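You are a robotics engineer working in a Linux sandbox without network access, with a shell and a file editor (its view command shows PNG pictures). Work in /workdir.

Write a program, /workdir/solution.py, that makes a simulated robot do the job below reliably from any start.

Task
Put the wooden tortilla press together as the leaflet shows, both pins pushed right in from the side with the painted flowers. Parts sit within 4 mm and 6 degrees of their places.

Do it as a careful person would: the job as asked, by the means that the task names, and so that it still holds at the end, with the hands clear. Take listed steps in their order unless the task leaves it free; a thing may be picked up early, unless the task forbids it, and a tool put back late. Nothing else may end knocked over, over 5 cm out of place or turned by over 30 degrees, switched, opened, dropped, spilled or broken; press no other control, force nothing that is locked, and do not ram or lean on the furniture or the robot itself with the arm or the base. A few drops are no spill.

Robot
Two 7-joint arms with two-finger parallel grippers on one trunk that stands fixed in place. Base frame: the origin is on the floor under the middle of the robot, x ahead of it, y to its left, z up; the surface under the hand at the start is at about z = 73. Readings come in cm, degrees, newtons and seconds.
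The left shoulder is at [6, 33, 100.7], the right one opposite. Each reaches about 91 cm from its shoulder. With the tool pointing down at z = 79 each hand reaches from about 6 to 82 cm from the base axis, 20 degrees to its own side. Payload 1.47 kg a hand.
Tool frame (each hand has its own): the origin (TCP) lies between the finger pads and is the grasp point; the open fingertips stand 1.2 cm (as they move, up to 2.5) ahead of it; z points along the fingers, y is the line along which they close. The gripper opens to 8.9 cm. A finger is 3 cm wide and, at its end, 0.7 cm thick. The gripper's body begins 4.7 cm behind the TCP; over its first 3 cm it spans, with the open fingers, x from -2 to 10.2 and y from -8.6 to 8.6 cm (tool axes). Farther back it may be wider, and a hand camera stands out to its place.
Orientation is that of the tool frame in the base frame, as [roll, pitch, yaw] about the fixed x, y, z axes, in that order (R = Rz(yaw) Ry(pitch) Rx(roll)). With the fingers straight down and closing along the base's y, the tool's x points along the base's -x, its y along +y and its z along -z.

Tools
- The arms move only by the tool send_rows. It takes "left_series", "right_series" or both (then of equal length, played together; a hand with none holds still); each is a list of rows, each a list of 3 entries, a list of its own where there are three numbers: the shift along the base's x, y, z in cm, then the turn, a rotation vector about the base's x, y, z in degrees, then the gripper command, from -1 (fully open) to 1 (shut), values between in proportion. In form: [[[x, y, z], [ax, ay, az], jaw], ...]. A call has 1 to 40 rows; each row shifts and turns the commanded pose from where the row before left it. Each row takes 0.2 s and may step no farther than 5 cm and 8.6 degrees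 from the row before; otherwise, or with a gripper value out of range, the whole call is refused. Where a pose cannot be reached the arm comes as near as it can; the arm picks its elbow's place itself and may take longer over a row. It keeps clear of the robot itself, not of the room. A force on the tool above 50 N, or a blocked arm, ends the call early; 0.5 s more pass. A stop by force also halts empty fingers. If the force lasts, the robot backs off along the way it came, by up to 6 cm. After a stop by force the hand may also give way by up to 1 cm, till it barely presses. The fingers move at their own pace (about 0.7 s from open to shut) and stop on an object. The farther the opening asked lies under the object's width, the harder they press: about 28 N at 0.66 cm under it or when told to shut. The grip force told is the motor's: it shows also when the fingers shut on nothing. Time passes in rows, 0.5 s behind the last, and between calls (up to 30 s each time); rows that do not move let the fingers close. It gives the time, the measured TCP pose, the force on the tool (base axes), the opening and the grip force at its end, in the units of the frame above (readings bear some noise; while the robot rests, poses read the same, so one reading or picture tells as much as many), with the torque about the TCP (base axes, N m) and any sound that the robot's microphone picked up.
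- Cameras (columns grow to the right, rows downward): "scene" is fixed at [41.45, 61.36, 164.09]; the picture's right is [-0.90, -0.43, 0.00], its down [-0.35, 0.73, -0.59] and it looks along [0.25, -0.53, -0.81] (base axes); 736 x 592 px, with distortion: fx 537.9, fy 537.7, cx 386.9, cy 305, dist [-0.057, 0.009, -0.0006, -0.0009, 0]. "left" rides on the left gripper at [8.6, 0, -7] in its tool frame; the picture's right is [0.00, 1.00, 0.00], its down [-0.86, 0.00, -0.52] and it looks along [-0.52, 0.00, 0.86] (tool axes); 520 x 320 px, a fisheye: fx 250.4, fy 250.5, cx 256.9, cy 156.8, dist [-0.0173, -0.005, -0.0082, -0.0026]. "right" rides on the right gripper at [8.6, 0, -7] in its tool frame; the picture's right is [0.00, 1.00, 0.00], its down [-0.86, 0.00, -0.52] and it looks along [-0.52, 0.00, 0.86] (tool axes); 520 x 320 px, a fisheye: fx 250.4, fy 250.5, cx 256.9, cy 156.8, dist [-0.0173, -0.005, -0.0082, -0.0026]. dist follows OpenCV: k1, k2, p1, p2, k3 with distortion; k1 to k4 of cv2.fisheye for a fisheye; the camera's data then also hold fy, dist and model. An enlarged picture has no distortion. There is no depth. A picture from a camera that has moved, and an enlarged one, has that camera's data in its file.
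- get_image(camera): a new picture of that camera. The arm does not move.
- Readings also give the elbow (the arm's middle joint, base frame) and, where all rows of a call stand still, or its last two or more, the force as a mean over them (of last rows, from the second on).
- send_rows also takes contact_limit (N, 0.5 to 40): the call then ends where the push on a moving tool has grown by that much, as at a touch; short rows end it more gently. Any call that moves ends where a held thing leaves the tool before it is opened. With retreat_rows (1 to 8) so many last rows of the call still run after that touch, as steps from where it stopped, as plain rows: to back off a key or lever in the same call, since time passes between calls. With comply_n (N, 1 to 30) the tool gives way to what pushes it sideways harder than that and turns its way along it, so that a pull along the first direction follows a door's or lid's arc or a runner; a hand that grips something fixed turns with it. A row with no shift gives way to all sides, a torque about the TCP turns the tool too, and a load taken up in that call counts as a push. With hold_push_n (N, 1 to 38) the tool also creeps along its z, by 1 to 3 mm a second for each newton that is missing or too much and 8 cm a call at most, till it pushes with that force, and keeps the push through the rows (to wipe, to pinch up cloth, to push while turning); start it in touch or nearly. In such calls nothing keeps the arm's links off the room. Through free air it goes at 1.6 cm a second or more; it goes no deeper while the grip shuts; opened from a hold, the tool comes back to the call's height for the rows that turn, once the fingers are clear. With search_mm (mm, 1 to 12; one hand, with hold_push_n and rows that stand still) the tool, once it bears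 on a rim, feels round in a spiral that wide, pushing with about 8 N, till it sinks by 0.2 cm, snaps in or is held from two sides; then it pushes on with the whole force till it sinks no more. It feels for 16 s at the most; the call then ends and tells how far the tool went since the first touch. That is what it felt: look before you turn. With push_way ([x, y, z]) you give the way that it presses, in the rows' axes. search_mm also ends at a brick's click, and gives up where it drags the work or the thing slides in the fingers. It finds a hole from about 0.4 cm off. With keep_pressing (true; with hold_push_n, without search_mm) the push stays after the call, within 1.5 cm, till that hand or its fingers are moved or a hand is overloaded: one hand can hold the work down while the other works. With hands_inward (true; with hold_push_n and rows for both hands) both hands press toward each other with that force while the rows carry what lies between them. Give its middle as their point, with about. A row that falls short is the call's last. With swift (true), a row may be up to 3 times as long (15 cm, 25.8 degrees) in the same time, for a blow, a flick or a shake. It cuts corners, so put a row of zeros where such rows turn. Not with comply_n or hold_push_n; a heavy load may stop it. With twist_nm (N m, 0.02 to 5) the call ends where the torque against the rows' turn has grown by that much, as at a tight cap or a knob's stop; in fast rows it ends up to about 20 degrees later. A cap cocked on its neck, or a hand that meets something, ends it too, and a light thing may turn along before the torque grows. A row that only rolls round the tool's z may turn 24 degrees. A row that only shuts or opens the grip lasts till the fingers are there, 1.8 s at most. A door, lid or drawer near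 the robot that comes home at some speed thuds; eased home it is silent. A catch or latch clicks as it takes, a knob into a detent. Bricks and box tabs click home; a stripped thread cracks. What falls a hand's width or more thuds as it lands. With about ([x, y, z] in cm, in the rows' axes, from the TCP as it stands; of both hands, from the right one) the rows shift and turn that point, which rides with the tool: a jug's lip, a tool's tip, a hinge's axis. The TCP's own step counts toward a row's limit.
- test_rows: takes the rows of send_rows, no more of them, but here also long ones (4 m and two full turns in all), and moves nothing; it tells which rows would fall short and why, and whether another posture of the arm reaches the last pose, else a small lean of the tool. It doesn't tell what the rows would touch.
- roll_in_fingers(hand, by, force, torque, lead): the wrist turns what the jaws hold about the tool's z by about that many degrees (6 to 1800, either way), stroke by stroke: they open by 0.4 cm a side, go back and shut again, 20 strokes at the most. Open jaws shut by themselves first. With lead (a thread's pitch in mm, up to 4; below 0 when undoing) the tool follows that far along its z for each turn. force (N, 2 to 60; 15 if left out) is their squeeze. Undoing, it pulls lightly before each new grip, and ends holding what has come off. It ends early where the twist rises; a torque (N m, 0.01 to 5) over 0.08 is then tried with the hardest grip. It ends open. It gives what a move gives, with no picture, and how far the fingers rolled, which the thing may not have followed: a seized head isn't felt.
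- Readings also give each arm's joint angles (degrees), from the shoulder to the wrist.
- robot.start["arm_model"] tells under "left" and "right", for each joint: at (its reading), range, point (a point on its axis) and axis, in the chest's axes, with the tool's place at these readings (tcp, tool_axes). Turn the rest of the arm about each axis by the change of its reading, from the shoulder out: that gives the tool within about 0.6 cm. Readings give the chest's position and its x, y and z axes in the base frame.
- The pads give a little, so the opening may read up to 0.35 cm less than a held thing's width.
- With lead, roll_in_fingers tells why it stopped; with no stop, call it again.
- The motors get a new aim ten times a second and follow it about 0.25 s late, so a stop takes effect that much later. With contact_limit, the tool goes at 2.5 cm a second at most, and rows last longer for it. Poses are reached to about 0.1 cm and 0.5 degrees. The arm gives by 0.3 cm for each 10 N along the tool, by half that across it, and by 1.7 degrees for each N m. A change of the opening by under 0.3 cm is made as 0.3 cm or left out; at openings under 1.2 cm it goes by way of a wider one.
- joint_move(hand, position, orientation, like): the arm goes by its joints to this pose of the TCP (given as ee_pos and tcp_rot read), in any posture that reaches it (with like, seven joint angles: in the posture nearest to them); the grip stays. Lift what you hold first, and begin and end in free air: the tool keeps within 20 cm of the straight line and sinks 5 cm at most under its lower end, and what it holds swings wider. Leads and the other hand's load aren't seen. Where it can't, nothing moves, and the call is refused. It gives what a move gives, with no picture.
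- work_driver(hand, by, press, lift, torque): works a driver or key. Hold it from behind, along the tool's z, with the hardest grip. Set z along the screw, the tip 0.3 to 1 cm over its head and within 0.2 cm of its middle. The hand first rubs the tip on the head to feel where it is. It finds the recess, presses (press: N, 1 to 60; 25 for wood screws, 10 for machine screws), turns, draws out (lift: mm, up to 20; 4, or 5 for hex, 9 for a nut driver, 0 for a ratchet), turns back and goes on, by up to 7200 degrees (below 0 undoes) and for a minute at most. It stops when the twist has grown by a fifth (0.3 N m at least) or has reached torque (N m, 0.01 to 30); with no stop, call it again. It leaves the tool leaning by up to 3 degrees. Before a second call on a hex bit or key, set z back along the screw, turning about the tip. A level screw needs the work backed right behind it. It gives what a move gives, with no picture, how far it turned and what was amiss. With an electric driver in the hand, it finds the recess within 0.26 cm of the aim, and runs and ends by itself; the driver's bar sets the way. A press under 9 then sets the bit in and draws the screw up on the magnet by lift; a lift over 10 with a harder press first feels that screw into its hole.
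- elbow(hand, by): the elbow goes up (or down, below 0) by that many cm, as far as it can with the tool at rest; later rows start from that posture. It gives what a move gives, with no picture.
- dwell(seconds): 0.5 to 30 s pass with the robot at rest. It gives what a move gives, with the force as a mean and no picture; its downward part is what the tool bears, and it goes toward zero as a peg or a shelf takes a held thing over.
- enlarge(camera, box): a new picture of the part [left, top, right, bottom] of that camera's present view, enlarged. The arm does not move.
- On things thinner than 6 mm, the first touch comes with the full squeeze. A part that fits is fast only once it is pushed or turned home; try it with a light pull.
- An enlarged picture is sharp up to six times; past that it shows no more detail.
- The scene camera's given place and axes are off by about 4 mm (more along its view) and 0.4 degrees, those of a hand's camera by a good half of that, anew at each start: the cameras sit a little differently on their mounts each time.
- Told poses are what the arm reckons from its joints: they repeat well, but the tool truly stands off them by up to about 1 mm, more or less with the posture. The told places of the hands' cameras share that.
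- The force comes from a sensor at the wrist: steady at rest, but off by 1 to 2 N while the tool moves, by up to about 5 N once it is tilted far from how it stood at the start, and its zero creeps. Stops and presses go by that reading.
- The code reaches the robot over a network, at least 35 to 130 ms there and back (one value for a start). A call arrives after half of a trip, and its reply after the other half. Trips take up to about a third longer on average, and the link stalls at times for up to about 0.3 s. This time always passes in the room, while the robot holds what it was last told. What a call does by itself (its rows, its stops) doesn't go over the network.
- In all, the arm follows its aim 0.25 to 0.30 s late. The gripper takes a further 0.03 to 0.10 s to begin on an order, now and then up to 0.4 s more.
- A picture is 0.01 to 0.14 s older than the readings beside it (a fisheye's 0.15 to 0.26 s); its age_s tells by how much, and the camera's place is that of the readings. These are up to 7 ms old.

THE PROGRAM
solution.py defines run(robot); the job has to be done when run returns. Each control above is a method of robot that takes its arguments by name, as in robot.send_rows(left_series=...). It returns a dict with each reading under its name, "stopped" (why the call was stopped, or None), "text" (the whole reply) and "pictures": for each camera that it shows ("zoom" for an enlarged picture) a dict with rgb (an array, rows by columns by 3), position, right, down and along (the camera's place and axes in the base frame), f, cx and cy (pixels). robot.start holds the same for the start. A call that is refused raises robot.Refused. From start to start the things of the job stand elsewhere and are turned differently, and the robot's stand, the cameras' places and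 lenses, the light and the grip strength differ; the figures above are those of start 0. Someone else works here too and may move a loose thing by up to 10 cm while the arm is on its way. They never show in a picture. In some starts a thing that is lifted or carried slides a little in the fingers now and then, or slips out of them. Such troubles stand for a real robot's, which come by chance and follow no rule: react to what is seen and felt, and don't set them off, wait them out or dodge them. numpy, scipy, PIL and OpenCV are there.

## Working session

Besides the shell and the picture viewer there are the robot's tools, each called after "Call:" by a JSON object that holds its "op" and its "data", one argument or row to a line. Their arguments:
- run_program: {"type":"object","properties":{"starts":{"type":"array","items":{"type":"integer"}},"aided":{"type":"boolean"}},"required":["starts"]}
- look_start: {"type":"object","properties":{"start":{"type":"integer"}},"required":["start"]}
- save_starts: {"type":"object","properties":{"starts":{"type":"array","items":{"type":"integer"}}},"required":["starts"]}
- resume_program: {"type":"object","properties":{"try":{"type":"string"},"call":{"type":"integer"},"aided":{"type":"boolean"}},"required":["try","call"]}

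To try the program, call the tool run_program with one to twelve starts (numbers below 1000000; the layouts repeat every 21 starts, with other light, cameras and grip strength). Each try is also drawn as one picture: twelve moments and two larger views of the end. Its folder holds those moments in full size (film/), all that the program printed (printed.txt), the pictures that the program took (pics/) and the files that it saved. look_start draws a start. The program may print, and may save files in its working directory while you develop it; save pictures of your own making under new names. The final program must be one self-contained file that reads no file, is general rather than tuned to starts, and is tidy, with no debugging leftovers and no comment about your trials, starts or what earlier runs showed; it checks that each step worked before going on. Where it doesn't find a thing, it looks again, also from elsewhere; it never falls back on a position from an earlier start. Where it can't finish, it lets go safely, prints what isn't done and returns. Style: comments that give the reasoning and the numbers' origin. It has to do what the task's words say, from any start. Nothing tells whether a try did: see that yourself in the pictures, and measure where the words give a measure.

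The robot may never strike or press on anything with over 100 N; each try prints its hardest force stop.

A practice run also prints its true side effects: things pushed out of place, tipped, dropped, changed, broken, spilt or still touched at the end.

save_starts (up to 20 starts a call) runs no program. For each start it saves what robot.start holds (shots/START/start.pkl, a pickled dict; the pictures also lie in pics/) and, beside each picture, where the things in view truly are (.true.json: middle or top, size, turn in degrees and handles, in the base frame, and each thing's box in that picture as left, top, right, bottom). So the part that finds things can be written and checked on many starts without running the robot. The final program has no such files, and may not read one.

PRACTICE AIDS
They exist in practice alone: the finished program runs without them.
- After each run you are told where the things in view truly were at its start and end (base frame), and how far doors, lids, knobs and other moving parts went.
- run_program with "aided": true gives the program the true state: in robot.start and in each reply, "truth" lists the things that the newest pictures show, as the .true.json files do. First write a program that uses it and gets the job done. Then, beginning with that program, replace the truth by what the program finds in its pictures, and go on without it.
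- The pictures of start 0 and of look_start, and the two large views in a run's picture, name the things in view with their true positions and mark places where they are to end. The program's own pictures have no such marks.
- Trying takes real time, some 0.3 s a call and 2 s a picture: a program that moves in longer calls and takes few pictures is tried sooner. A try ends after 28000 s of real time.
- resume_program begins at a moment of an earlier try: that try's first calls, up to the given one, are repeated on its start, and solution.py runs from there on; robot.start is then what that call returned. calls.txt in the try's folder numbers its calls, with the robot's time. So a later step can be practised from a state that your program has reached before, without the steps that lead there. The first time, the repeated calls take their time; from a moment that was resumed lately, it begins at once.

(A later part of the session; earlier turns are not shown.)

```bash
cd /workdir && cat dev/src/30_vision.py
```

```text
# --------------------------------------------------------------------------
# Pictures, and the fit of known shapes to the edges in them
# --------------------------------------------------------------------------

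def soft(value, width):
    return np.clip(0.5 + value / width, 0, 1)


def chroma(rgb):
    """Log ratios red/green and green/blue: they don't change in a shadow."""
    log = np.log(np.maximum(rgb, 0) + 5)
    return log[..., :2] - log[..., 1:]


class Estimate:
    """A pose to be fitted: T0 moved about a pivot, with a spread (cm, degrees)
    for each of the six ways along and about the given axes."""

    def __init__(self, T0, shift, turn, pivot=(0, 0, 0), axes=np.eye(3), shape=None):
        self.T0, self.shape, self.frame = T0, shape, pose(apply(T0, pivot), axes)
        self.sigma = np.r_[np.broadcast_to(shift, 3), np.broadcast_to(turn, 3)]
        self.x, self.T = np.zeros(6), T0
        self.support, self.seen, self.spread = 0.0, 0.0, self.sigma

    def move(self, change):
        self.x = self.x + change
        self.T = self.frame @ pose(self.x[:3], self.x[3:]) @ inv(self.frame) @ self.T0


def loose(shape, T, shift, turn, axes=np.eye(3)):
    return Estimate(T, shift, turn, shape.middle, axes, shape)


class Camera:
    """What is learnt about one camera: its colour cast and how it really sits."""

    def __init__(self, on_hand):
        self.on_hand = on_hand
        self.white = np.array([0.05, 0.12])       # warm room light, till the board has been seen
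        error = 0.22 if on_hand else 0.4          # cm and degrees, from the robot's description
        self.mount = Estimate(SAME, (error, error, 1.6 * error), error)


class View:
    def __init__(self, picture, camera, robot_bodies, pads=None):
        self.picture, self.camera, self.robot_bodies, self.pads = picture, camera, robot_bodies, pads
        axes = np.c_[picture["right"], picture["down"], picture["along"]]
        self.told = pose(picture["position"], Rotation.from_matrix(axes).as_matrix())
        self.image = cv2.GaussianBlur(picture["rgb"].astype(np.float32), (0, 0), 0.7)
        self.size = np.array(self.image.shape[1::-1])
        self.f = np.array([picture["f"], picture.get("fy", picture["f"])])
        # Each arm stands up to 1 mm off its told pose, so one's camera is off to the other.
        self.wobble = Estimate(SAME, 0.15, 0.2)
        self.maps_white = None

    @property
    def T(self):
        return self.told @ self.camera.mount.T @ self.wobble.T

    def project(self, points):
        """Pixels of the points, and which of them lie in the picture."""
        p, model, T = self.picture, self.picture.get("model"), self.T
        x, y, z = T[:3, :3].T @ (points - T[:3, 3]).T
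        ahead = z > 0.5
        x, y = x / np.maximum(z, 0.5), y / np.maximum(z, 0.5)
        r2 = x * x + y * y + 1e-12
        if model == "fisheye":
            k1, k2, k3, k4 = p["dist"]
            theta = np.arctan(np.sqrt(r2))
            t2 = theta * theta
            scale = theta * (1 + t2 * (k1 + t2 * (k2 + t2 * (k3 + t2 * k4)))) / np.sqrt(r2)
            x, y, ahead = x * scale, y * scale, ahead & (theta < 1.0)       # the image circle ends there
        elif model:
            k1, k2, p1, p2, k3 = p["dist"]
            scale = 1 + r2 * (k1 + r2 * (k2 + r2 * k3)) + 2 * (p1 * y + p2 * x)
            x, y, ahead = x * scale + p2 * r2, y * scale + p1 * r2, ahead & (r2 < 1.5)
        u, v = x * self.f[0] + p["cx"], y * self.f[1] + p["cy"]
        return np.stack([u, v], 1), ahead & (u > 2) & (v > 2) & (u < self.size[0] - 3) & (v < self.size[1] - 3)

    def unhidden(self, points, bodies, margin=-0.04):
        """Which points neither the bodies nor the robot hide."""
        eye, clear = self.T[:3, 3], np.ones(len(points), bool)
        for group, extra in ((self.robot_bodies, 0.08), (bodies, margin)):
            for shape, T in group:
                back = inv(T)
                clear[clear] = ~shape.hides(apply(back, eye), apply(back, points[clear]), extra)
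        return clear

    @property
    def maps(self):
        """For each pixel and material, how well the colour fits (0 to 1).

        Against the board's white, redness (the first ratio less the second) is
        under -0.1 for the pale wood, 0.1 to 0.25 for the dark wood and over
        0.5 for the pins' heads. Steel and board are both grey."""
        if self.maps_white is not self.camera.white:
            self.maps_white = self.camera.white
            a, b = np.moveaxis(chroma(self.image) - self.camera.white.astype(np.float32), 2, 0)
            lit = soft(self.image.max(2) - 22, 12)
            pale = soft(b - 0.2, 0.12) * soft(b - a - 0.01, 0.08) * soft(a - 0.05, 0.08)
            dark = soft(a - b - 0.075, 0.06) * soft(0.38 - a + b, 0.12) * soft(a - 0.02, 0.08)
            red = soft(a - b - 0.4, 0.14)
            grey = soft(0.16 - np.hypot(a, b), 0.14)
            self._maps = [pale * lit, dark * lit, red * lit, grey, grey * lit, soft(75 - self.image.max(2), 40)]
        return self._maps

    def sample(self, image, pixels):
        pixels = pixels.astype(np.float32)
        return cv2.remap(image, pixels[..., 0], pixels[..., 1], cv2.INTER_LINEAR,
                         borderMode=cv2.BORDER_REPLICATE)

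    def lookup(self, image, points, bodies=None):
        """The image's values at the points, and which of these are in sight."""
        pixels, seen = self.project(points)
        if bodies is not None:
            seen[seen] = self.unhidden(points[seen], bodies)
        column, row = np.round(pixels.clip(0, self.size - 1)).astype(int).T
        return image[row, column], seen


class Edges:
    """The edge points of one shape in one view, each with the three likeliest
    steps in the picture along its normal."""

    def __init__(self, view, target, bodies, reach):
        self.view, self.target = view, target
        shape, T = target.shape, target.T
        sight = unit(apply(inv(T), view.T[:3, 3]) - shape.points)
        a, b = (shape.face_a * sight).sum(1), (shape.face_b * sight).sum(1)
        rim = ~shape.face_b.any(1)
        outline = (a * b < 0) & ~rim
        crease = ((shape.face_a * shape.face_b).sum(1) < 0.7) & (a > 0.15) & (b > 0.15)
        chosen = np.flatnonzero(outline | crease | (rim & (a > 0.2)))
        points = apply(T, shape.points[chosen])
        pixels, seen = view.project(points)
        if target is not view.pads:
            seen[seen] = view.unhidden(points[seen], bodies)
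        chosen, points, pixels = chosen[seen], points[seen], pixels[seen]
        self.count = len(chosen)
        if not self.count:
            return
        tangent = (view.project(points + 0.01 * shape.tangent[chosen] @ T[:3, :3].T)[0] - pixels) * 100
        self.length = np.linalg.norm(tangent, axis=1) * shape.step[chosen]
        tangent = unit(tangent)
        normal = tangent[:, ::-1] * [-1, 1]
        outward = (shape.face_a + shape.face_b)[chosen] @ T[:3, :3].T
        flip = ((view.project(points + 0.01 * outward)[0] - pixels) * normal).sum(1) < 0
        normal[flip] *= -1
        self.local, self.pixels, self.normal = shape.points[chosen], pixels, normal
        self.kind = np.where(outline, 0, np.where(rim, 1, 2))[chosen]
        self.scale = view.f[0] / np.linalg.norm(points - view.T[:3, 3], axis=1)    # pixels per cm
        self.slope = np.stack([((view.project(points + 0.01 * axis)[0] - pixels) * normal).sum(1)
                               for axis in (X, Y, Z)], 1) * 100
        self.search(shape.materials[chosen], tangent, reach)

    def search(self, materials, tangent, reach):
        view = self.view
        radius = int(np.clip(2.5 * reach * np.median(self.scale), 3, 70))
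        offsets = np.arange(-radius - 5, radius + 6)
        line = self.pixels[:, None] + self.normal[:, None] * offsets[:, None]
        rgb = sum(view.sample(view.image, line + tangent[:, None] * k) for k in (-1.2, 0, 1.2)) / 3
        match = np.zeros(line.shape[:2], np.float32)
        for material in set(materials):
            match[materials == material] = view.sample(view.maps[material], line[materials == material])

        def at(values, k):
            return values[:, 5 + k:values.shape[1] - 5 + k]

        step = np.linalg.norm(np.gradient(rgb, axis=1), axis=2)
        level = 0.02 * rgb.mean(2) + 1.2
        # Steel mirrors the room in bright stripes; only its change of hue counts.
        steel = self.steel = materials == STEEL
        step[steel] = np.linalg.norm(np.gradient(chroma(rgb[steel]), axis=1), axis=2) * 60
        level[steel] = 1.5
        inside = (at(match, -2) + at(match, -3) + at(match, -4)) / 3
        outside = (at(match, 2) + at(match, 3) + at(match, 4)) / 3
        kind = self.kind[:, None]
        colour = np.where(kind == 0, (0.03 + inside) * (1 - 0.7 * outside),
                          np.where(kind == 1, 0.1 + 0.7 * np.maximum(inside, outside), 0.4 * inside * outside))
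        colour[steel] = (inside * (inside - outside).clip(0, 1))[steel]
        left, mid, right = at(step, -1), at(step, 0), at(step, 1)
        strength = mid ** 2 / (mid ** 2 + at(level, 0) ** 2 * 2)
        weight = np.where((mid > left) & (mid >= right), strength * colour, 0)
        place = offsets[5:-5] + 0.5 * (left - right) / np.minimum(left - 2 * mid + right, -1e-6)
        best = np.argsort(-weight * np.exp(-(offsets[5:-5] / radius) ** 2), axis=1)[:, :3]
        self.weight = np.take_along_axis(weight, best, 1)
        self.place = np.take_along_axis(place, best, 1).clip(-100, 100)

    def misses(self):
        """Pixels from each edge point to its three candidates, and the points."""
        points = apply(self.target.T, self.local)
        pixels = self.view.project(points)[0]
        return self.place - ((pixels - self.pixels) * self.normal).sum(1, keepdims=True), points

    def equations(self, tolerance, columns):
        """Weighted residuals and their derivatives by each estimate in columns."""
        miss, points = self.misses()
        sigma = np.hypot(tolerance * self.scale, 0.5)
        share = self.weight * np.exp(-0.5 * (miss / sigma[:, None]) ** 2)
        residual = (share * miss).sum(1) / (share.sum(1) + 1e-9)
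        # Errors along an edge go together over some 12 pixels.
        weight = share.sum(1) / (share.sum(1) + 0.12) * np.minimum(self.length / 12, 1) / sigma ** 2
        jacobian = np.zeros((self.count, 6 * len(columns)))
        for k, estimate in enumerate(columns):
            if estimate is self.target:
                frame, sign = estimate.frame @ pose(estimate.x[:3]), 1
            elif estimate is self.view.wobble or estimate is self.view.camera.mount:
                frame, sign = self.view.T, -1
            else:
                continue
            turning = np.radians(np.cross(points - frame[:3, 3], self.slope))
            jacobian[:, 6 * k:6 * k + 6] = sign * np.hstack([self.slope @ frame[:3, :3], turning @ frame[:3, :3]])
        return jacobian, residual, weight

    def support(self):
        """Length (cm) of the outline that the picture bears out, and of all of it."""
        miss = self.misses()[0]
        near = np.abs(miss) < np.hypot(0.05 * self.scale, 0.9)[:, None]
        length = self.length / self.scale * (self.kind < 2) * ~self.steel
        return length @ np.minimum((self.weight * near).max(1) / 0.3, 1), length.sum()


def colour_share(views, shape, T, bodies):
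    """The share of the shape, as far as it's in sight, that shows its colour."""
    points = apply(T, (PIN_HEAD if shape is PIN else shape).template[0])
    values, seen = np.moveaxis([view.lookup(view.maps[shape.material], points, bodies) for view in views], 1, 0)
    return ((values * seen).sum() + 1) / (seen.sum() + 1)


def fit(views, targets, bodies, reach=0.5, also=()):
    """Moves the targets (and the cameras' estimates in also) till their edges lie
    on those in the views. The search narrows from reach (cm) round by round.
    Each target gets its support (0 to 1), the outline seen (cm) and its spread."""
    columns = [*targets, *also]
    prior = np.concatenate([estimate.sigma for estimate in columns]) ** -2.0
    while True:
        hiding = list(bodies) + [(target.shape, target.T) for target in targets]
        groups = [Edges(view, target, hiding, reach) for view in views for target in targets]
        groups += [Edges(view, view.pads, [], reach / 2) for view in views if view.pads and view.camera.mount in also]
        groups = [group for group in groups if group.count]
        for tolerance in reach * np.array([1, 1, 0.7, 0.5, 0.35]):
            normal = np.diag(prior)
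            pull = -prior * np.concatenate([estimate.x for estimate in columns])
            for group in groups:
                jacobian, residual, weight = group.equations(tolerance, columns)
                normal += (jacobian.T * weight) @ jacobian
                pull += (jacobian.T * weight) @ residual
            for estimate, change in zip(columns, np.linalg.solve(normal, pull).reshape(-1, 6)):
                estimate.move(change)
        if reach < 0.06:
            break
        reach *= 0.5
    for target, spread in zip(targets, np.sqrt(np.diag(np.linalg.inv(normal))).reshape(-1, 6)):
        found, target.seen = np.sum([(0, 0)] + [g.support() for g in groups if g.target is target], 0)
        others = [body for body in hiding if body[0] is not target.shape or gap(body[1], target.T)[0] > 0.5]
        target.support = found / max(target.seen, 3.0) * colour_share(views, target.shape, target.T, others)
        target.spread = spread
```

```bash
cd /workdir && cat dev/src/40_robot.py dev/src/45_parts.py dev/src/50_find.py
```

```text
# --------------------------------------------------------------------------
# The arms
# --------------------------------------------------------------------------

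class Trouble(Exception):
    """A step didn't work out; the caller looks again and tries anew."""


TOOL_DOWN = np.diag([-1.0, 1, -1])      # fingers down, the camera on the robot's side


def tool_pose(at, yaw=0.0, swing=(0, 0, 0)):
    return pose(at, swing) @ turned(Z, yaw) @ pose(turn=TOOL_DOWN)


def swing_and_yaw(T):
    """Splits a tool's orientation into its lean from the vertical and its yaw."""
    swing = unit(np.cross(-Z, T[:3, 2])) * angle_between(-Z, T[:3, 2])
    return swing, heading((pose(turn=-swing) @ T)[:3, 0]) - 180


def glide(A, B, step=3.5, turn=7.0, extra_yaw=0.0):
    """The poses after A on a straight line to B. Lean and yaw change evenly, and
    extra_yaw of a full turn takes the long way round."""
    (swing_a, yaw_a), (swing_b, yaw_b) = swing_and_yaw(A), swing_and_yaw(B)
    shift, swing, yaw = B[:3, 3] - A[:3, 3], swing_b - swing_a, wrap(yaw_b - yaw_a) + extra_yaw
    count = int(max(np.linalg.norm(shift) / step, (np.linalg.norm(swing) + abs(yaw)) / turn)) + 1
    return [tool_pose(A[:3, 3] + s * shift, yaw_a + s * yaw, swing_a + s * swing)
            for s in np.arange(1, count + 1) / count]


def limb(a, b, radius):
    """A rod round the line from a to b, standing for a link of an arm."""
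    ball = radius * unit([v for v in itertools.product((-1, 0, 1), repeat=3) if any(v)])
    return Shape().solid(np.vstack([a + ball, b + ball])).done(), np.eye(4)


class Arm:
    # From the arm model: shoulder to elbow, elbow to wrist, the wrist's offsets
    # along and across the tool, and the forearm axis's angle to its link.
    UPPER, FORE, ALONG, ACROSS, CRANK = 29.77, 35.12, 24.7, 7.6, np.radians(12.75)

    def __init__(self, rig, name):
        self.rig, self.name, self.side = rig, name, 1 if name == "left" else -1
        self.model = rig.robot.start["arm_model"][name]
        self.chest = pose(rig.state["chest position"], np.transpose(rig.state["chest axes"]))
        self.shoulder = apply(self.chest, self.model["point"][0])
        self.jaw = -1.0
        self.load = None          # the part in the fingers
        self.grip = None          # and its pose in the tool frame
        # Out of the other arm's way, and leaning so that its camera watches the press.
        self.park = tool_pose((31, 48 * self.side, 103), -55 * self.side,
                              apply(turned(Z, -55 * self.side), -42 * Y))

    def reading(self, what):
        return np.array(self.rig.state[f"{self.name}_{what}"], float)

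    @property
    def T(self):
        return pose(self.reading("ee_pos"),
                    Rotation.from_euler("xyz", self.reading("tcp_rot"), degrees=True).as_matrix())

    @property
    def opening(self):
        return float(self.reading("gripper_width"))

    def bodies(self):
        """The hand and the links as they stand now."""
        moved, points = self.chest, []
        for point, axis, change in zip(self.model["point"], self.model["axis"],
                                       self.reading("joint angles") - self.model["at"]):
            points.append(apply(moved, point))
            moved = moved @ pose(point) @ turned(axis, change) @ pose(-np.array(point))
        hub = apply(self.T, -self.ALONG * Z)
        return [(hand_shape(round(self.opening, 1)), self.T), limb(points[0], points[2], 8),
                limb(points[3], points[4], 10), limb(points[4], hub, 6.5)]

    def posture(self, poses):
        """For each tool pose, with the elbow up: the spare reach (cm), the
        wrist's bend, and the last joint's angle. A straight or side-turned wrist
        counts as no bend, as the arm swings its elbow about wildly there."""
        poses = np.asarray(poses)
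        z = poses[:, :3, 2]
        hub = poses[:, :3, 3] - self.ALONG * z - self.shoulder

        def across(v):
            return unit(v - z * (v * z).sum(1, keepdims=True))

        outward = offset = across(hub * [1, 1, 0] + 0.3 * np.linalg.norm(hub, axis=1, keepdims=True) * Z)
        for _ in range(6):
            wrist = hub - self.ACROSS * offset
            d = np.linalg.norm(wrist, axis=1)
            inner = np.arccos(np.clip((d ** 2 + self.FORE ** 2 - self.UPPER ** 2) / (2 * d * self.FORE), -1, 1))
            pitch = (np.arcsin(wrist[:, 2] / d) - inner - self.CRANK)[:, None]
            forearm = unit(wrist * [1, 1, 0]) * np.cos(pitch) + Z * np.sin(pitch)
            offset = across(forearm)
        bend = np.degrees(np.arccos((forearm * z).sum(1).clip(-1, 1))) * ((offset * outward).sum(1) > 0.3)
        roll = np.degrees(np.arctan2((offset * poses[:, :3, 1]).sum(1), (offset * poses[:, :3, 0]).sum(1)))
        return self.UPPER + self.FORE - d, bend * (d > 17), roll * self.side

    def strain(self, poses):
        """0 for an easy pose, more near the arm's limits, infinite beyond them."""
        spare, bend, roll = self.posture(poses)
        cost = (np.maximum(3.5 - spare, 0) / 2 + np.maximum(28 - bend, 0) / 12
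                + np.maximum(np.abs(roll) - 165, 0) / 20)
        return np.where((spare > 0.9) & (bend > 16), cost, np.inf)

    def pulled_in(self, T):
        """The pose, drawn towards the shoulder as far as the reach demands."""
        while self.posture([T])[0][0] < 1.5:
            T = shifted(T, unit(self.shoulder - T[:3, 3]) * [0.5, 0.5, 0])
        return T

    def sweep(self, stations):
        """Poses from here through the stations. Where the last joint would run into
        its stop, the leg after the first station turns the other way round."""
        def through(extra_yaw):
            legs = zip([self.T] + stations, stations)
            return [T for k, (A, B) in enumerate(legs) for T in glide(A, B, extra_yaw=extra_yaw * (k == 1))]

        rolls = np.r_[self.reading("joint angles")[6], self.posture(through(0))[2]]
        return through(-360 * self.side * np.round(np.unwrap(rolls, period=360)[-1] / 360))

    def raise_elbow(self):
        """An elbow that has swung aside stays there, and would cost reach later."""
        hub = apply(self.T, -self.ALONG * Z) - self.shoulder
        if abs((self.reading("elbow") - self.shoulder) @ unit(np.cross(hub, Z))) > 7:
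            self.rig.state = self.rig.robot.elbow(hand=self.name, by=25)

    def rows(self, poses, jaw):
        rows, last = [], self.T
        for T in poses:
            rows.append([(T[:3, 3] - last[:3, 3]).tolist(), rotvec(T @ inv(last)).tolist(), float(jaw)])
            last = T
        return rows

    def reaches(self, poses):
        """Asks the robot whether it can follow the poses. Long rows will do for that."""
        stride = len(poses) // 38 + 1
        rows = self.rows(poses[::-stride][::-1], self.jaw)
        try:
            return "fall short" not in self.rig.robot.test_rows(**{self.name + "_series": rows})["text"]
        except self.rig.robot.Refused:
            return False

    def follow(self, poses, opening=None, **options):
        """Plays the poses, and tells why the arm stopped, if it did."""
        if opening is not None:
            self.jaw = float(np.clip(1 - 2 * opening / FULL_OPENING, -1, 1))
        rows = self.rows(poses, self.jaw)
        for first in range(0, len(rows), 40):
            self.rig.state = self.rig.robot.send_rows(
                **{self.name + "_series": rows[first:first + 40]}, **options)
            if self.rig.state["stopped"]:
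                return self.rig.state["stopped"]
        return None

    def go(self, T, step=1.5, **options):
        """A straight move that comes to rest, since pictures lag the arm."""
        return self.follow(glide(self.T, T, step, min(4 * step, 7)) + [T], **options)

    def fingers(self, opening):
        self.follow([self.T], opening)


class Rig:
    """The robot's two arms and three cameras."""

    def __init__(self, robot):
        self.robot, self.state = robot, robot.start
        self.left, self.right = self.arms = Arm(self, "left"), Arm(self, "right")
        self.cameras = {name: Camera(name != "scene") for name in ("scene", "left", "right")}
        self.wide = {name: self.view(name, picture) for name, picture in robot.start["pictures"].items()}
        self.lens = {arm.name: inv(arm.T) @ self.wide[arm.name].told for arm in self.arms}

    def other(self, arm):
        return self.left if arm is self.right else self.right

    def view(self, name, picture):
        bodies, pads = [], None
        for arm in self.arms:
            if arm.name == name:
                bodies.append((hand_shape(round(arm.opening, 1), False), arm.T))
                pads = loose(pad_edges(arm.opening), arm.T, 0, 0)
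            else:
                bodies += arm.bodies()
        return View(picture, self.cameras[name], bodies, pads)

    def look(self, name):
        return self.view(name, self.robot.get_image(camera=name)["pictures"][name])

    def zoom(self, arm, points):
        """An enlarged picture round the points. Its box counts in undistorted pixels."""
        wide = copy.copy(self.wide[arm.name])
        wide.picture, wide.told = {**wide.picture, "model": None}, arm.T @ self.lens[arm.name]
        pixels = wide.project(points)[0].clip(0, wide.size)
        low, high = pixels.min(0), pixels.max(0)
        half = np.clip((high - low) / 2 + 8, wide.size.min() / 9, wide.size / 2)
        middle = np.clip((low + high) / 2, half, wide.size - half)
        reply = self.robot.enlarge(camera=arm.name, box=[int(v) for v in np.r_[middle - half, middle + half]])
        return self.view(arm.name, reply["pictures"]["zoom"])


# --------------------------------------------------------------------------
# The parts: how they rest, how they can be held, and where they go
# --------------------------------------------------------------------------

SLACK = 1.3          # the fingers come in this much wider than the part


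class Grasp:
    """The tool's pose in a part's frame. Fitting is the extra cost of putting
    the part into the press held like this."""

    def __init__(self, T, width, cost=0.0, fitting=0.0):
        self.T, self.width, self.cost, self.fitting = T, width, cost, fitting

    def outline(self):
        """The hand's corners in the part's frame, as columns."""
        corners = apply(self.T, hand_shape(self.width).corners)
        return np.c_[corners, np.ones(len(corners))].T


def from_above(tips, closing, angle, width):
    """The tool with its fingertips at a point. They close along an axis and
    lean about it, with the camera low at angles over 0."""
    return pose(tips, np.c_[np.cross(closing, -Z), closing, -Z]) @ turned(Y, -angle) @ pose(-fingertip(width) * Z)


def flat_grasps(shape, point, closing, width, angles, fitting):
    """Grasps on two parallel faces. They cost more the less of the pads bears."""
    pad = np.array([(x, 0, fingertip(width) - z) for x in np.arange(-1.4, 1.5, 0.2) for z in np.arange(0.1, 3.7, 0.2)])
    for side, angle, depth in itertools.product((1, -1), angles, np.arange(1.3, -0.6, -0.25)):
        T = from_above(point, side * closing, angle, width) @ pose(depth * Z)
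        area = 0.04 * (shape.distances(apply(T, pad)) < 0).sum()
        if area > 1.3 and clearances(hand_shape(width + SLACK), T, [(shape, SAME)])[0] > 0.3:
            yield Grasp(T, width, 0.3 * max(8 - area, 0), fitting(side, angle))


def post_grasps(shape):
    # With the camera a little low it has the best view of the foot and the mortise.
    def fitting(side, angle):
        return abs(angle - 10) / 60 if -30 <= angle <= 40 else np.inf

    upright = range(-50, 51, 10)
    lying = [sign * angle for sign in (1, -1) for angle in (60, 75, 90, 105, 120, 130)]
    for closing, width in ((Y, 1.8), (X, 3.0)):
        yield from flat_grasps(shape, (0, 0, 0), closing, width, upright, fitting)
        yield from flat_grasps(shape, shape.middle, closing, width, lying, lambda side, angle: np.inf)


def bar_grasps(shape, x):
    # The camera is to ride over the hinge, where it sees the bar's end and both posts.
    def fitting(side, angle):
        return abs(angle) / 60 if side * x > 0 else np.inf

    return flat_grasps(shape, (x, 0, 0), Y, 3.0, range(-30, 31, 5), fitting)


def pin_grasps():
    # The 3 cm pads end 4.5 mm short of the head's face, which has to meet the post,
    # and 3.5 mm above the board. The camera must be able to see the tip.
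    for side, lean in itertools.product((1, -1), range(-20, 31, 5)):
        tips = (0, -0.45 - 1.5 * np.cos(np.radians(lean)), 1.5 * np.sin(np.radians(abs(lean))) - 1.3)
        fitting = abs(lean - 20) / 25 + 0.5 * (side > 0) if lean >= 0 else np.inf
        yield Grasp(from_above(tips, side * X, -side * lean, 2.3), 2.3, fitting=fitting)


class Kind:
    """Rests are the ways a part can lie on a flat top, the usual one first.
    Twins are the turns that make no difference to it. Lookalikes are turns about
    a point that change its outline so little that only its edges tell them apart."""

    def __init__(self, name, shape, rests, twins, grasps, lookalikes=(), about=None):
        self.name, self.shape, self.rests, self.twins, self.grasps = name, shape, rests, twins, list(grasps)
        about = pose(shape.middle if about is None else about)
        self.lookalikes = [SAME] + [about @ turn @ inv(about) for turn in lookalikes]


SHORT, TALL = (Kind(name, shape, [SAME, turned(X, 90), turned(Y, 90), turned(X, -90), turned(Y, -90)],
                    [SAME, turned(Z, 180)], post_grasps(shape),
                    [turned(Z, 45), turned(Z, 90), turned(Z, 135), turned(X, 180), turned(X, 180) @ turned(Z, 90)])
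               for name, shape in (("short post", SHORT_POST), ("tall post", TALL_POST)))
# The plate is held 2 cm off its middle of mass, the light lever 6 cm, towards their hinges.
PLATE_KIND = Kind("plate", PLATE, [SAME], [SAME], bar_grasps(PLATE, 8.5),
                  [turned(Z, yaw) for yaw in (90, 180, 270)], (HINGE_X, 0, 0))
LEVER_KIND = Kind("lever", LEVER, [SAME], [SAME], bar_grasps(LEVER, -6.5), [turned(Z, 180)])
# A pin lies with its tip down, or level on its rests with 5.5 mm of air under its head.
PIN_KIND = Kind("pin", PIN, [turned(X, -4.5), pose(0.55 * Z)],
                [turned(Y, roll) for roll in (0, 12, -12, 24, -24)], pin_grasps())


class Part:
    def __init__(self, kind):
        self.kind, self.shape = kind, kind.shape
        self.T = None            # where it was last seen; None while it's lost
        self.step = None         # the step that has put it into the press


class Step:
    """A part goes to its place along a way, the last stroke (cm) of it in a close fit."""

    def __init__(self, text, kind, x, y, stroke, way=-Z):
        self.text, self.kind, self.stroke, self.way = text, kind, stroke, way
        self.goal = pose((x, y, PLATE_HINGE_Z if x < 0 else LEVER_HINGE_Z))
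        self.tip = way * (kind.shape.corners @ way).max()      # what goes in first

    def sits(self, T):
        """Whether a part with this pose in the press frame is in its place, to 0.6 of
        what the task allows. How a pin is turned about itself doesn't matter."""
        off = inv(self.goal) @ T
        turn = (angle_between(off[:3, 1], Y) if self.kind is PIN_KIND
                else min(gap(off, twin)[1] for twin in self.kind.twins))
        return turn < 3.6 and max(gap(off, SAME, point)[0] for point in (0 * Z, self.kind.shape.middle)) < 0.24


# The leaflet's order. Of two posts the far one goes first, so as not to be in the other's way.
STEPS = [Step("far short post", SHORT, -HINGE_X, POST_Y, MORTISE_DEPTH),
         Step("near short post", SHORT, -HINGE_X, -POST_Y, MORTISE_DEPTH),
         Step("plate", PLATE_KIND, -HINGE_X, 0, POST_TOP + 1.4),
         Step("plate's pin", PIN_KIND, -HINGE_X, -POST_FACE_Y, SHAFT_LENGTH, Y),
         Step("far tall post", TALL, HINGE_X, POST_Y, MORTISE_DEPTH),
         Step("near tall post", TALL, HINGE_X, -POST_Y, MORTISE_DEPTH),
         Step("lever", LEVER_KIND, HINGE_X, 0, POST_TOP + 1.3),
         Step("lever's pin", PIN_KIND, HINGE_X, -POST_FACE_Y, SHAFT_LENGTH, Y)]


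# --------------------------------------------------------------------------
# Finding things: a colour's visual hull, a template on it, then the edge fit
# --------------------------------------------------------------------------

TABLE_TOP = 73.0                       # from the robot's description; the fit refines it
CELL = 0.6                             # a third of a post's thickness
FIELD = np.array([[14, -72, TABLE_TOP - 1.5], [100, 72, TABLE_TOP + 16]])     # all that the arms reach


def visual_hull(views, material, bodies, floors=()):
    """For each cell of the field, 0 to 1: do all views that see it show the material?
    A view doesn't count where a known thing of that colour stands behind the cell."""
    size = np.ceil((FIELD[1] - FIELD[0]) / CELL).astype(int)
    points = FIELD[0] + CELL * np.indices(size).reshape(3, -1).T
    hits = sum(np.prod(view.lookup(view.maps[material], points), 0) for view in views)
    likely = np.flatnonzero((hits > 1.5) & (points[:, 2] > TABLE_TOP))
    for shape, T in [*bodies, *floors]:
        likely = likely[shape.distances(apply(inv(T), points[likely]), 0.5) > 0]
    points, alike = points[likely], [body for body in bodies if body[0].material == material]
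    values, seen = np.moveaxis([view.lookup(view.maps[material], points, bodies) for view in views], 1, 0)
    telling = [view.unhidden(points + 40 * unit(points - view.T[:3, 3]), alike) for view in views]
    hull = np.zeros(size.prod(), np.float32)
    hull[likely] = np.minimum((values * seen * telling).sum(0) / 3, 1) * np.exp(-0.5 * ((1 - values) * seen).sum(0))
    return hull.reshape(size)


def likely_poses(hull, shape, rest, count):
    """The poses, resting that way at any yaw, in which the shape fills the hull best."""
    inside, around = shape.template
    anchor = inside[np.argmin(np.linalg.norm(inside - inside.mean(0), axis=1))]
    big = shape.radius > 10
    cells = np.argwhere(hull > 0.3)
    cells = cells[(cells[:, :2] % (1 + big) == 0).all(1)]
    if not len(cells):
        return []
    pad = int(2 * shape.radius / CELL) + 4
    padded = np.pad(hull, pad)
    strides = np.array(padded.strides) // padded.itemsize
    index = ((cells + pad) @ strides)[:, None]
    turns = [turned(Z, yaw) @ rest for yaw in range(0, 360, 5 if big else 15)]

    def filling(points, turn):
        return padded.ravel()[index + np.round(apply(turn, points - anchor) / CELL).astype(int) @ strides].mean(1)

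    scores = np.array([filling(inside, turn) - filling(around, turn) for turn in turns])
    best, found = scores.max(0), []
    while best.max() > 0.1 and len(found) < count:
        k = best.argmax()
        found.append((best[k], shifted(turns[scores[:, k].argmax()] @ pose(-anchor), FIELD[0] + CELL * cells[k])))
        best[np.linalg.norm((cells - cells[k])[:, :2], axis=1) * CELL < 1.5] = 0
    return found


def pin_poses(views, hull, bodies):
    """A pin's head is a red blob, and its shaft a bright grey ridge that runs out from it."""
    ridges = [view.maps[STEEL] * soft(cv2.morphologyEx(grey, cv2.MORPH_TOPHAT, np.ones((9, 9))) / grey - 0.12, 0.2)
              for view in views for grey in [view.image.mean(2) + 10]]
    found = []
    for head in better_half(likely_poses(hull, PIN_HEAD, SAME, 4)):
        # It lies level on its rests, and on a flat top with its tip down.
        poses = [pose(apply(head, PIN_HEAD.middle), Z * yaw) @ turned(X, pitch) @ pose(-PIN_HEAD.middle)
                 for yaw in range(0, 360, 3) for pitch in (0, -4.5)]
        points = np.vstack([apply(T, np.outer(np.linspace(1, 7, 12), Y)) for T in poses])
        values, seen = np.moveaxis([view.lookup(ridge, points, bodies) for view, ridge in zip(views, ridges)], 1, 0)
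        scores = ((values * seen).sum(0) / (seen.sum(0) + 1)).reshape(len(poses), -1).mean(1)
        found.append((scores.max(), poses[scores.argmax()]))
    return found


def fits(views, shape, poses, bodies, reach=0.6):
    """Fits the shape from each of the poses; the result that agrees best comes first."""
    estimates = [loose(shape, T, 0.6, (4, 4, 12)) for T in poses]
    for estimate in estimates:
        fit(views, [estimate], bodies, reach)
    return sorted(estimates, key=lambda estimate: -estimate.support)


def better_half(scored_poses):
    best = max([score for score, _ in scored_poses], default=0)
    return [T for score, T in scored_poses if score > 0.5 * best]


def learn_white(views, points, bodies, share):
    """Sets each camera's white from that share of the points which is brightest."""
    for camera in {view.camera for view in views}:
        rgb = np.vstack([values[seen] for values, seen in
                         (view.lookup(view.image, points, bodies) for view in views if view.camera is camera)])
        if len(rgb) > 100:
            camera.white = np.median(chroma(rgb[rgb.min(1) >= np.quantile(rgb.min(1), 1 - share)]), 0)
```

```bash
cd /workdir && cat dev/src/60_bench.py dev/src/65_plan.py
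```

```text
# --------------------------------------------------------------------------
# What is known of the bench, and the ways across it
# --------------------------------------------------------------------------

# Tool places and yaws for the left hand, mirrored for the right: over the near
# table, the board's front and its far corner, outwards from the middle, and
# inwards from the side. They are 12 cm and more above the tallest part.
SURVEY = [((37, 22, 100), 15), ((52, 14, 97), 20), ((66, 35, 98), 25), ((65, 11, 97), 85), ((66, 42, 98), 255)]
SEEN_WELL = 0.45          # true fits have 0.6 to 0.9 of support, false ones up to 0.3


class Bench:
    def __init__(self, rig):
        self.rig = rig
        self.site = None          # the base's frame with y away from the robot,
        self.press = None         # and with y away from the flowers
        self.parts = [Part(step.kind) for step in STEPS]
        self.surveys = 0
        self.changed = True       # something isn't where it was thought to be

    def lose(self, part):
        part.T, part.step, self.changed = None, None, True

    def floors(self):
        return [(TABLE, self.site), (BOARD, self.site), (BASE, self.press)]

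    def level(self, points):
        """The height of the floor under each point."""
        levels = np.zeros(len(points))
        for shape, T in self.floors():
            low, high, local = shape.corners.min(0), shape.corners.max(0), apply(inv(T), points)
            levels[((local > low) & (local < high))[:, :2].all(1)] = T[2, 3] + high[2]
        return levels

    def things(self, *without):
        """All that stands on the table and the board."""
        if self.site is None:
            return []
        for arm in self.rig.arms:
            if arm.load:
                arm.load.T = arm.T @ arm.grip
        return ([(FITTINGS, self.site), (LEAFLET, self.site @ LEAFLET_PLACE)]
                + [(part.shape, part.T) for part in self.parts if part.T is not None and part not in without])

    def screens(self, *without):
        """All that can hide something from a camera."""
        return [(BASE, self.press)] + self.things(*without)

    def loose_parts(self):
        return [part for part in self.parts if part.step is None and part.T is not None]

    def open_steps(self):
        return [step for step in STEPS if all(part.step is not step for part in self.parts)]

    def hinge(self, step):
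        """The parts, in their order, that are already at the same end of the base as a step's."""
        return [part for other in STEPS[:STEPS.index(step)] for part in self.parts
                if part.step is other and other.goal[0, 3] == step.goal[0, 3]]

    def move_press(self, T):
        for part in self.parts:
            if part.step:
                part.T = T @ inv(self.press) @ part.T
        self.press = T

    # ---- moving about

    def travel(self, arm, goal, opening=None):
        """Up, across and down, as low as is safe, so that nothing could fall far.
        The fingers narrow on the way, but spread only at its end."""
        spread = opening is not None and opening > arm.opening + 0.3
        for poses in self.routes(arm, goal):
            if arm.reaches(poses):
                stopped = arm.follow(poses + [goal] * 2, None if spread else opening)
                if stopped:
                    raise Trouble(f"the {arm.name} arm stopped on its way: {stopped}")
                arm.raise_elbow()
                if gap(arm.T, goal)[0] > 1:
                    raise Trouble(f"the {arm.name} arm fell short")
                if spread:
                    arm.fingers(opening)
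                return
        raise Trouble(f"the {arm.name} arm finds no way")

    def routes(self, arm, goal):
        start = arm.T
        bodies = self.floors() + self.things(arm.load) if self.site is not None else []
        moving = [(hand_shape(round(arm.opening, 1)), SAME)] + ([(arm.load.shape, arm.grip)] if arm.load else [])

        def room(T):
            return min([2.0] + [d for shape, held in moving for d in clearances(shape, T @ held, bodies)])

        enough = min(room(start), room(goal)) - 0.1
        awkward = []
        for height in np.arange(max(start[2, 3], goal[2, 3]), 112, 3.0):
            up, over = (arm.pulled_in(shifted(T, (height - T[2, 3]) * Z)) for T in (start, goal))
            direct = arm.sweep([up, over, goal])
            middle = direct[len(direct) // 2]
            upright = arm.pulled_in(tool_pose([*middle[:2, 3], height], swing_and_yaw(middle)[1]))
            for poses in (direct, arm.sweep([up, upright, over, goal])):
                if all(room(T) >= enough for T in poses):
                    if (arm.posture(poses)[1] > 12).all():
                        yield poses
                    else:
                        awkward.append(poses)
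        yield from awkward

    def park(self, arm):
        if gap(arm.T, arm.park)[0] > 2:
            self.travel(arm, arm.park, FULL_OPENING)

    # ---- looking

    def survey(self):
        """Looks at the whole bench with all cameras, each time from other places."""
        aside = np.random.default_rng(self.surveys).uniform(-1, 1, 4) * [4, 7, 2, 10] * (self.surveys > 0)
        self.surveys += 1
        views = []
        for arm in self.rig.arms:
            self.park(self.rig.other(arm))
            for (x, y, z), yaw in SURVEY:
                T = tool_pose(aside[:3] + (x, y * arm.side, z), (yaw + abs(aside[3])) * arm.side)
                self.travel(arm, arm.pulled_in(T), FULL_OPENING)
                views.append(self.rig.look(arm.name))
        self.park(arm)
        self.understand(views + [self.rig.look("scene")])

    def understand(self, views):
        first = self.site is None
        if first:
            self.find_base(views)
        self.confirm(views)
        hulls = {}
        # Big parts first, as they hide the small ones.
        for part in sorted(self.parts, key=lambda part: -part.shape.radius):
            if part.T is None:
                material = part.shape.material
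                if material not in hulls:
                    hulls[material] = visual_hull(views, material, self.screens(), self.floors())
                self.find(part, views, hulls[material])
        if first:
            self.calibrate(views, 0.25)
        for part in self.loose_parts():
            self.settle(part)
        self.changed = False

    def find_base(self, views):
        # The board is the brightest thing in front of the robot.
        learn_white(views, np.array([(x, y, TABLE_TOP) for x in range(40, 86) for y in range(-40, 41)]), [], 0.2)
        poses = likely_poses(visual_hull(views, DARK, []), BASE, SAME, 4)
        base = next(iter(fits(views, BASE, better_half(poses), [], 1.0)), None)
        if base is None or base.support < 0.3:
            raise Trouble("the base isn't to be seen")
        self.site = self.press = pose(base.T[:3, 3], Z * (heading(base.T[:3, 0]) + 180 * (base.T[0, 1] < 0)))
        board = [(x, y, BOARD_Z) for x in range(-34, 35) for y in range(-18, 15)]
        learn_white(views, apply(self.site, board), self.screens(), 0.5)
        self.calibrate(views, 0.8)

    def calibrate(self, views, reach):
        """Fits the cameras' mounts together with everything that has been found."""
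        base, board = (loose(shape, self.site, (0.5, 0.5, 0.3), (0.05, 0.05, 1)) for shape in (BASE, BOARD))
        parts = {part: loose(part.shape, part.T, 0.3, 2) for part in self.loose_parts()}
        fit(views, [base, board, *parts.values()], self.things(*parts), reach,
            [camera.mount for camera in self.rig.cameras.values()])
        self.site = self.press = base.T
        for part, estimate in parts.items():
            part.T = estimate.T

    def find(self, part, views, hull):
        kind = part.kind
        if kind is PIN_KIND:
            poses = pin_poses(views, hull, self.screens())
        else:
            poses = [found for k, rest in enumerate(kind.rests[:3])
                     for found in likely_poses(hull, part.shape, rest, 2 if k else 5)]
        best = None
        roughs = fits(views, part.shape, better_half(poses), self.screens())
        for rough in sorted(roughs, key=lambda rough: not self.at_rest(part.shape, rough.T))[:4]:
            for estimate in fits(views, part.shape, [rough.T @ turn for turn in kind.lookalikes], self.screens()):
                if (estimate.support > (best.support if best else SEEN_WELL) and estimate.seen > 2 * part.shape.radius
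                        and self.at_rest(part.shape, estimate.T)):
                    best = estimate
            if best and best.support > 0.75:
                break
        if best:
            part.T = best.T
            cells = np.argwhere(hull > 0)
            hull[tuple(cells[part.shape.distances(apply(inv(part.T), FIELD[0] + CELL * cells)) < 1].T)] = 0
        part.estimate = best

    def settle(self, part):
        """Lays a part's pose flat if it's nearly so, since a fit is weakest in height and tilt."""
        corners, middle = apply(part.T, part.shape.corners), apply(part.T, part.shape.middle)
        level, least = self.level([middle])[0], 0.6
        for rest in part.kind.rests:
            up = part.T[:3, :3] @ rest[2, :3]
            change = pose(middle, unit(np.cross(up, Z)) * angle_between(up, Z)) @ pose(-middle)
            change[2, 3] += level + rest[2, 3] - apply(change, corners)[:, 2].min()
            moved = np.linalg.norm(apply(change, corners) - corners, axis=1).max()
            if moved < least:
                least, flat = moved, change @ part.T
        if least < 0.6:
            part.T = flat

    def at_rest(self, shape, T):
        """Whether a thing so placed bears on something, and runs into nothing."""
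        bodies = self.floors() + self.things()
        room = clearances(shape, T, bodies)
        shared = max((body.distances(apply(inv(U) @ T, shape.template[0])) < 0).mean() for body, U in bodies)
        return (min(room) > -0.6 and shared < 0.2
                and any(d < 0.6 for d, (body, _) in zip(room, bodies) if body is not LEAFLET))

    def confirm(self, views):
        """Forgets the loose parts that are in sight but no longer where they were."""
        for part in self.loose_parts():
            estimate = loose(part.shape, part.T, 0.15, 1.5)
            fit(views, [estimate], self.screens(part), 0.25)
            part.estimate = estimate
            if estimate.seen > 2 * part.shape.radius and estimate.support < 0.3:
                self.lose(part)


# --------------------------------------------------------------------------
# Choosing the hand and the grasp, with stopovers where no one grasp will do
# --------------------------------------------------------------------------

HOVER = 7.0               # the hand looks from this far above its grasp
REGRASP = 2.5             # what a stopover costs, on the scale of Arm.strain
MAX_TILT = 55
# Places (x, y) from the base: on the table and the board before it, and on the base itself.
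STOPOVERS = [(x, -31) for x in (-24, -12, 0, 12, 24)] + [(-26, -9), (-20, -14.5), (-6, -14.5), (8, -14.5), (0, 0)]
OUT_OF_THE_WAY = [(x, y) for x in (-38, -27, 27, 38) for y in (-25, -31)]


class Move:
    """One hand takes a part and puts it somewhere: into the press, if step is set."""

    def __init__(self, cost, part, arm, grasp, to, step):
        self.cost, self.part, self.arm, self.grasp, self.to, self.step = cost, part, arm, grasp, to, step
        self.origin = part.T


class Planner:
    def __init__(self, bench):
        self.bench, self.arms = bench, bench.rig.arms
        self.failures = []        # (arm, tool pose) that didn't work; their like costs more

    def next_move(self, step):
        """The first move towards doing the step; it may be one that clears the way."""
        bench = self.bench
        goals = [bench.press @ step.goal @ twin for twin in step.kind.twins]
        parts = [part for part in bench.loose_parts() if part.kind is step.kind]
        move = self.cheapest(parts, goals, step)
        if move is None:
            near = [apply(T, step.kind.shape.middle) for T in goals[:1] + [part.T for part in parts]]
            for other in sorted(bench.loose_parts(), key=lambda other: np.linalg.norm(
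                    near - apply(other.T, other.shape.middle), axis=1).min()):
                if self.cheapest([part for part in parts if part is not other], goals, step, other):
                    move = move or self.cheapest([other], self.resting(other, OUT_OF_THE_WAY), None)
        if move is None:
            raise Trouble(f"there is no way to take the {step.kind.name}")
        return move

    def cheapest(self, parts, goals, step, ignored=None):
        best = None
        for stopovers in ([], STOPOVERS):
            for part in parts:
                limit = best.cost if best else np.inf
                if limit > REGRASP * (1 + bool(stopovers)):
                    best = self.search(part, goals, self.resting(part, stopovers), step, ignored, limit) or best
        return best

    def cost_as_held(self, move, stop, step=None):
        """The cost of bringing the part to a stop as it sits in the fingers now."""
        grasp = Grasp(inv(move.arm.grip), move.grasp.width)
        cost = self.effort(move.part, stop, [grasp])[self.arms.index(move.arm)]
        return cost + self.crowding(move.part, stop, grasp, step) if cost < np.inf else cost

    def place_to_leave(self, move):
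        """The best place near by for a part that can't go where it was to go."""
        stops = [move.origin] + self.resting(move.part, STOPOVERS + OUT_OF_THE_WAY)
        costs = [self.cost_as_held(move, stop) + np.dot(gap(stop, move.part.T), (1 / 20, 1 / 90)) for stop in stops]
        return stops[np.argmin(costs)] if min(costs) < np.inf else None

    def resting(self, part, places):
        """The poses in which the part could be left at these places."""
        bench, shape, found = self.bench, part.shape, []
        things = bench.things(part)
        for place, rest, yaw in itertools.product(places, part.kind.rests, range(0, 360, 30)):
            T = bench.site @ pose((*place, 0), Z * yaw) @ rest @ pose(-shape.middle)
            corners = apply(T, shape.corners)
            levels = bench.level(corners + 1.5 * unit(corners - apply(T, shape.middle)))
            T = shifted(T, (levels[0] - corners[:, 2].min()) * Z)
            if np.ptp(levels) < 0.1 and not rest[2, 3] and min(clearances(shape, T, things)) > 2.4:
                found.append(T)
        return found

    def effort(self, part, stop, grasps):
        """The cost of holding the part at a stop, for each arm and grasp, neighbours aside."""
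        tools = stop @ np.array([grasp.T for grasp in grasps])
        tilt = np.degrees(np.arccos(-tools[:, 2, 2].clip(-1, 1)))
        lowest = (stop[2] @ np.array([grasp.outline for grasp in grasps])).min(1)
        usable = np.flatnonzero((tilt < MAX_TILT) & (lowest > self.bench.level([apply(stop, part.shape.middle)]) + 0.2))
        cost, tools = np.full((2, len(grasps)), np.inf), tools[usable]
        for k, arm in enumerate(self.arms if len(usable) else ()):
            strain = np.maximum(arm.strain(tools), arm.strain(pose(HOVER * Z) @ tools))
            cost[k, usable] = strain + (tilt[usable] / 40) ** 2 + [grasps[i].cost / 2 for i in usable]
            for T in (T for failed, T in self.failures if failed is arm):
                cost[k, usable] += 3 * (np.abs(tools - T) < [0.3, 0.3, 0.3, 3]).all((1, 2))
        return cost.ravel()

    def crowding(self, part, stop, grasp, step=None, ignored=None):
        """The cost of the neighbours along the hand's way in and out; infinite if it would touch."""
        bench, hand, tool = self.bench, hand_shape(grasp.width + SLACK), stop @ grasp.T
        offsets = [height * Z for height in np.arange(0, HOVER + 1, 2.4)]
        if step:
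            offsets += [bench.press[:3, :3] @ step.way * -back for back in (2, 5, step.stroke + 2)]
        if min(clearances(hand, tool, bench.floors())) < 0.2:
            return np.inf
        room, things = 2.0, bench.things(part, ignored)
        for offset in offsets:
            room = min(room, *clearances(hand, shifted(tool, offset), things))
            if room < 0.35:
                return np.inf
        return 0.3 / room - 0.15

    def search(self, part, goals, stopovers, step, ignored, limit):
        """The first move of the cheapest chain, if that costs less than the limit.
        Neighbours are slow to check, so only the best chain's are, till it holds."""
        grasps, stops = part.kind.grasps, [part.T] + goals + stopovers
        last = np.isin(np.arange(len(stops)), 1 + np.arange(len(goals)))
        cost = np.array([self.effort(part, stop, grasps) for stop in stops])
        cost[last] += np.tile([grasp.fitting if step else 0 for grasp in grasps], 2)
        checked = set()
        while len(checked) < 1500:
            remaining = np.where(last, 0, np.inf)
            for _ in range(3 if stopovers else 1):
                arriving = cost + remaining[:, None]
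                leaving = cost + arriving.min(0) + REGRASP
                remaining = np.where(last, 0, leaving.min(1))
            if remaining[0] >= limit:
                break
            chain, stop = [], 0
            while not last[stop]:
                hold = leaving[stop].argmin()
                chain.append((stop, hold))
                stop = arriving[:, hold].argmin()
                chain.append((stop, hold))
            if checked.issuperset(chain):
                stop, hold = chain[1]
                return Move(remaining[0], part, self.arms[hold // len(grasps)], grasps[hold % len(grasps)],
                            stops[stop], step if last[stop] else None)
            for stop, hold in set(chain) - checked:
                both = hold % len(grasps) + np.array([0, len(grasps)])
                cost[stop, both] += self.crowding(part, stops[stop], grasps[both[0]], step if last[stop] else None, ignored)
                checked.update((stop, k) for k in both)
        return None
```

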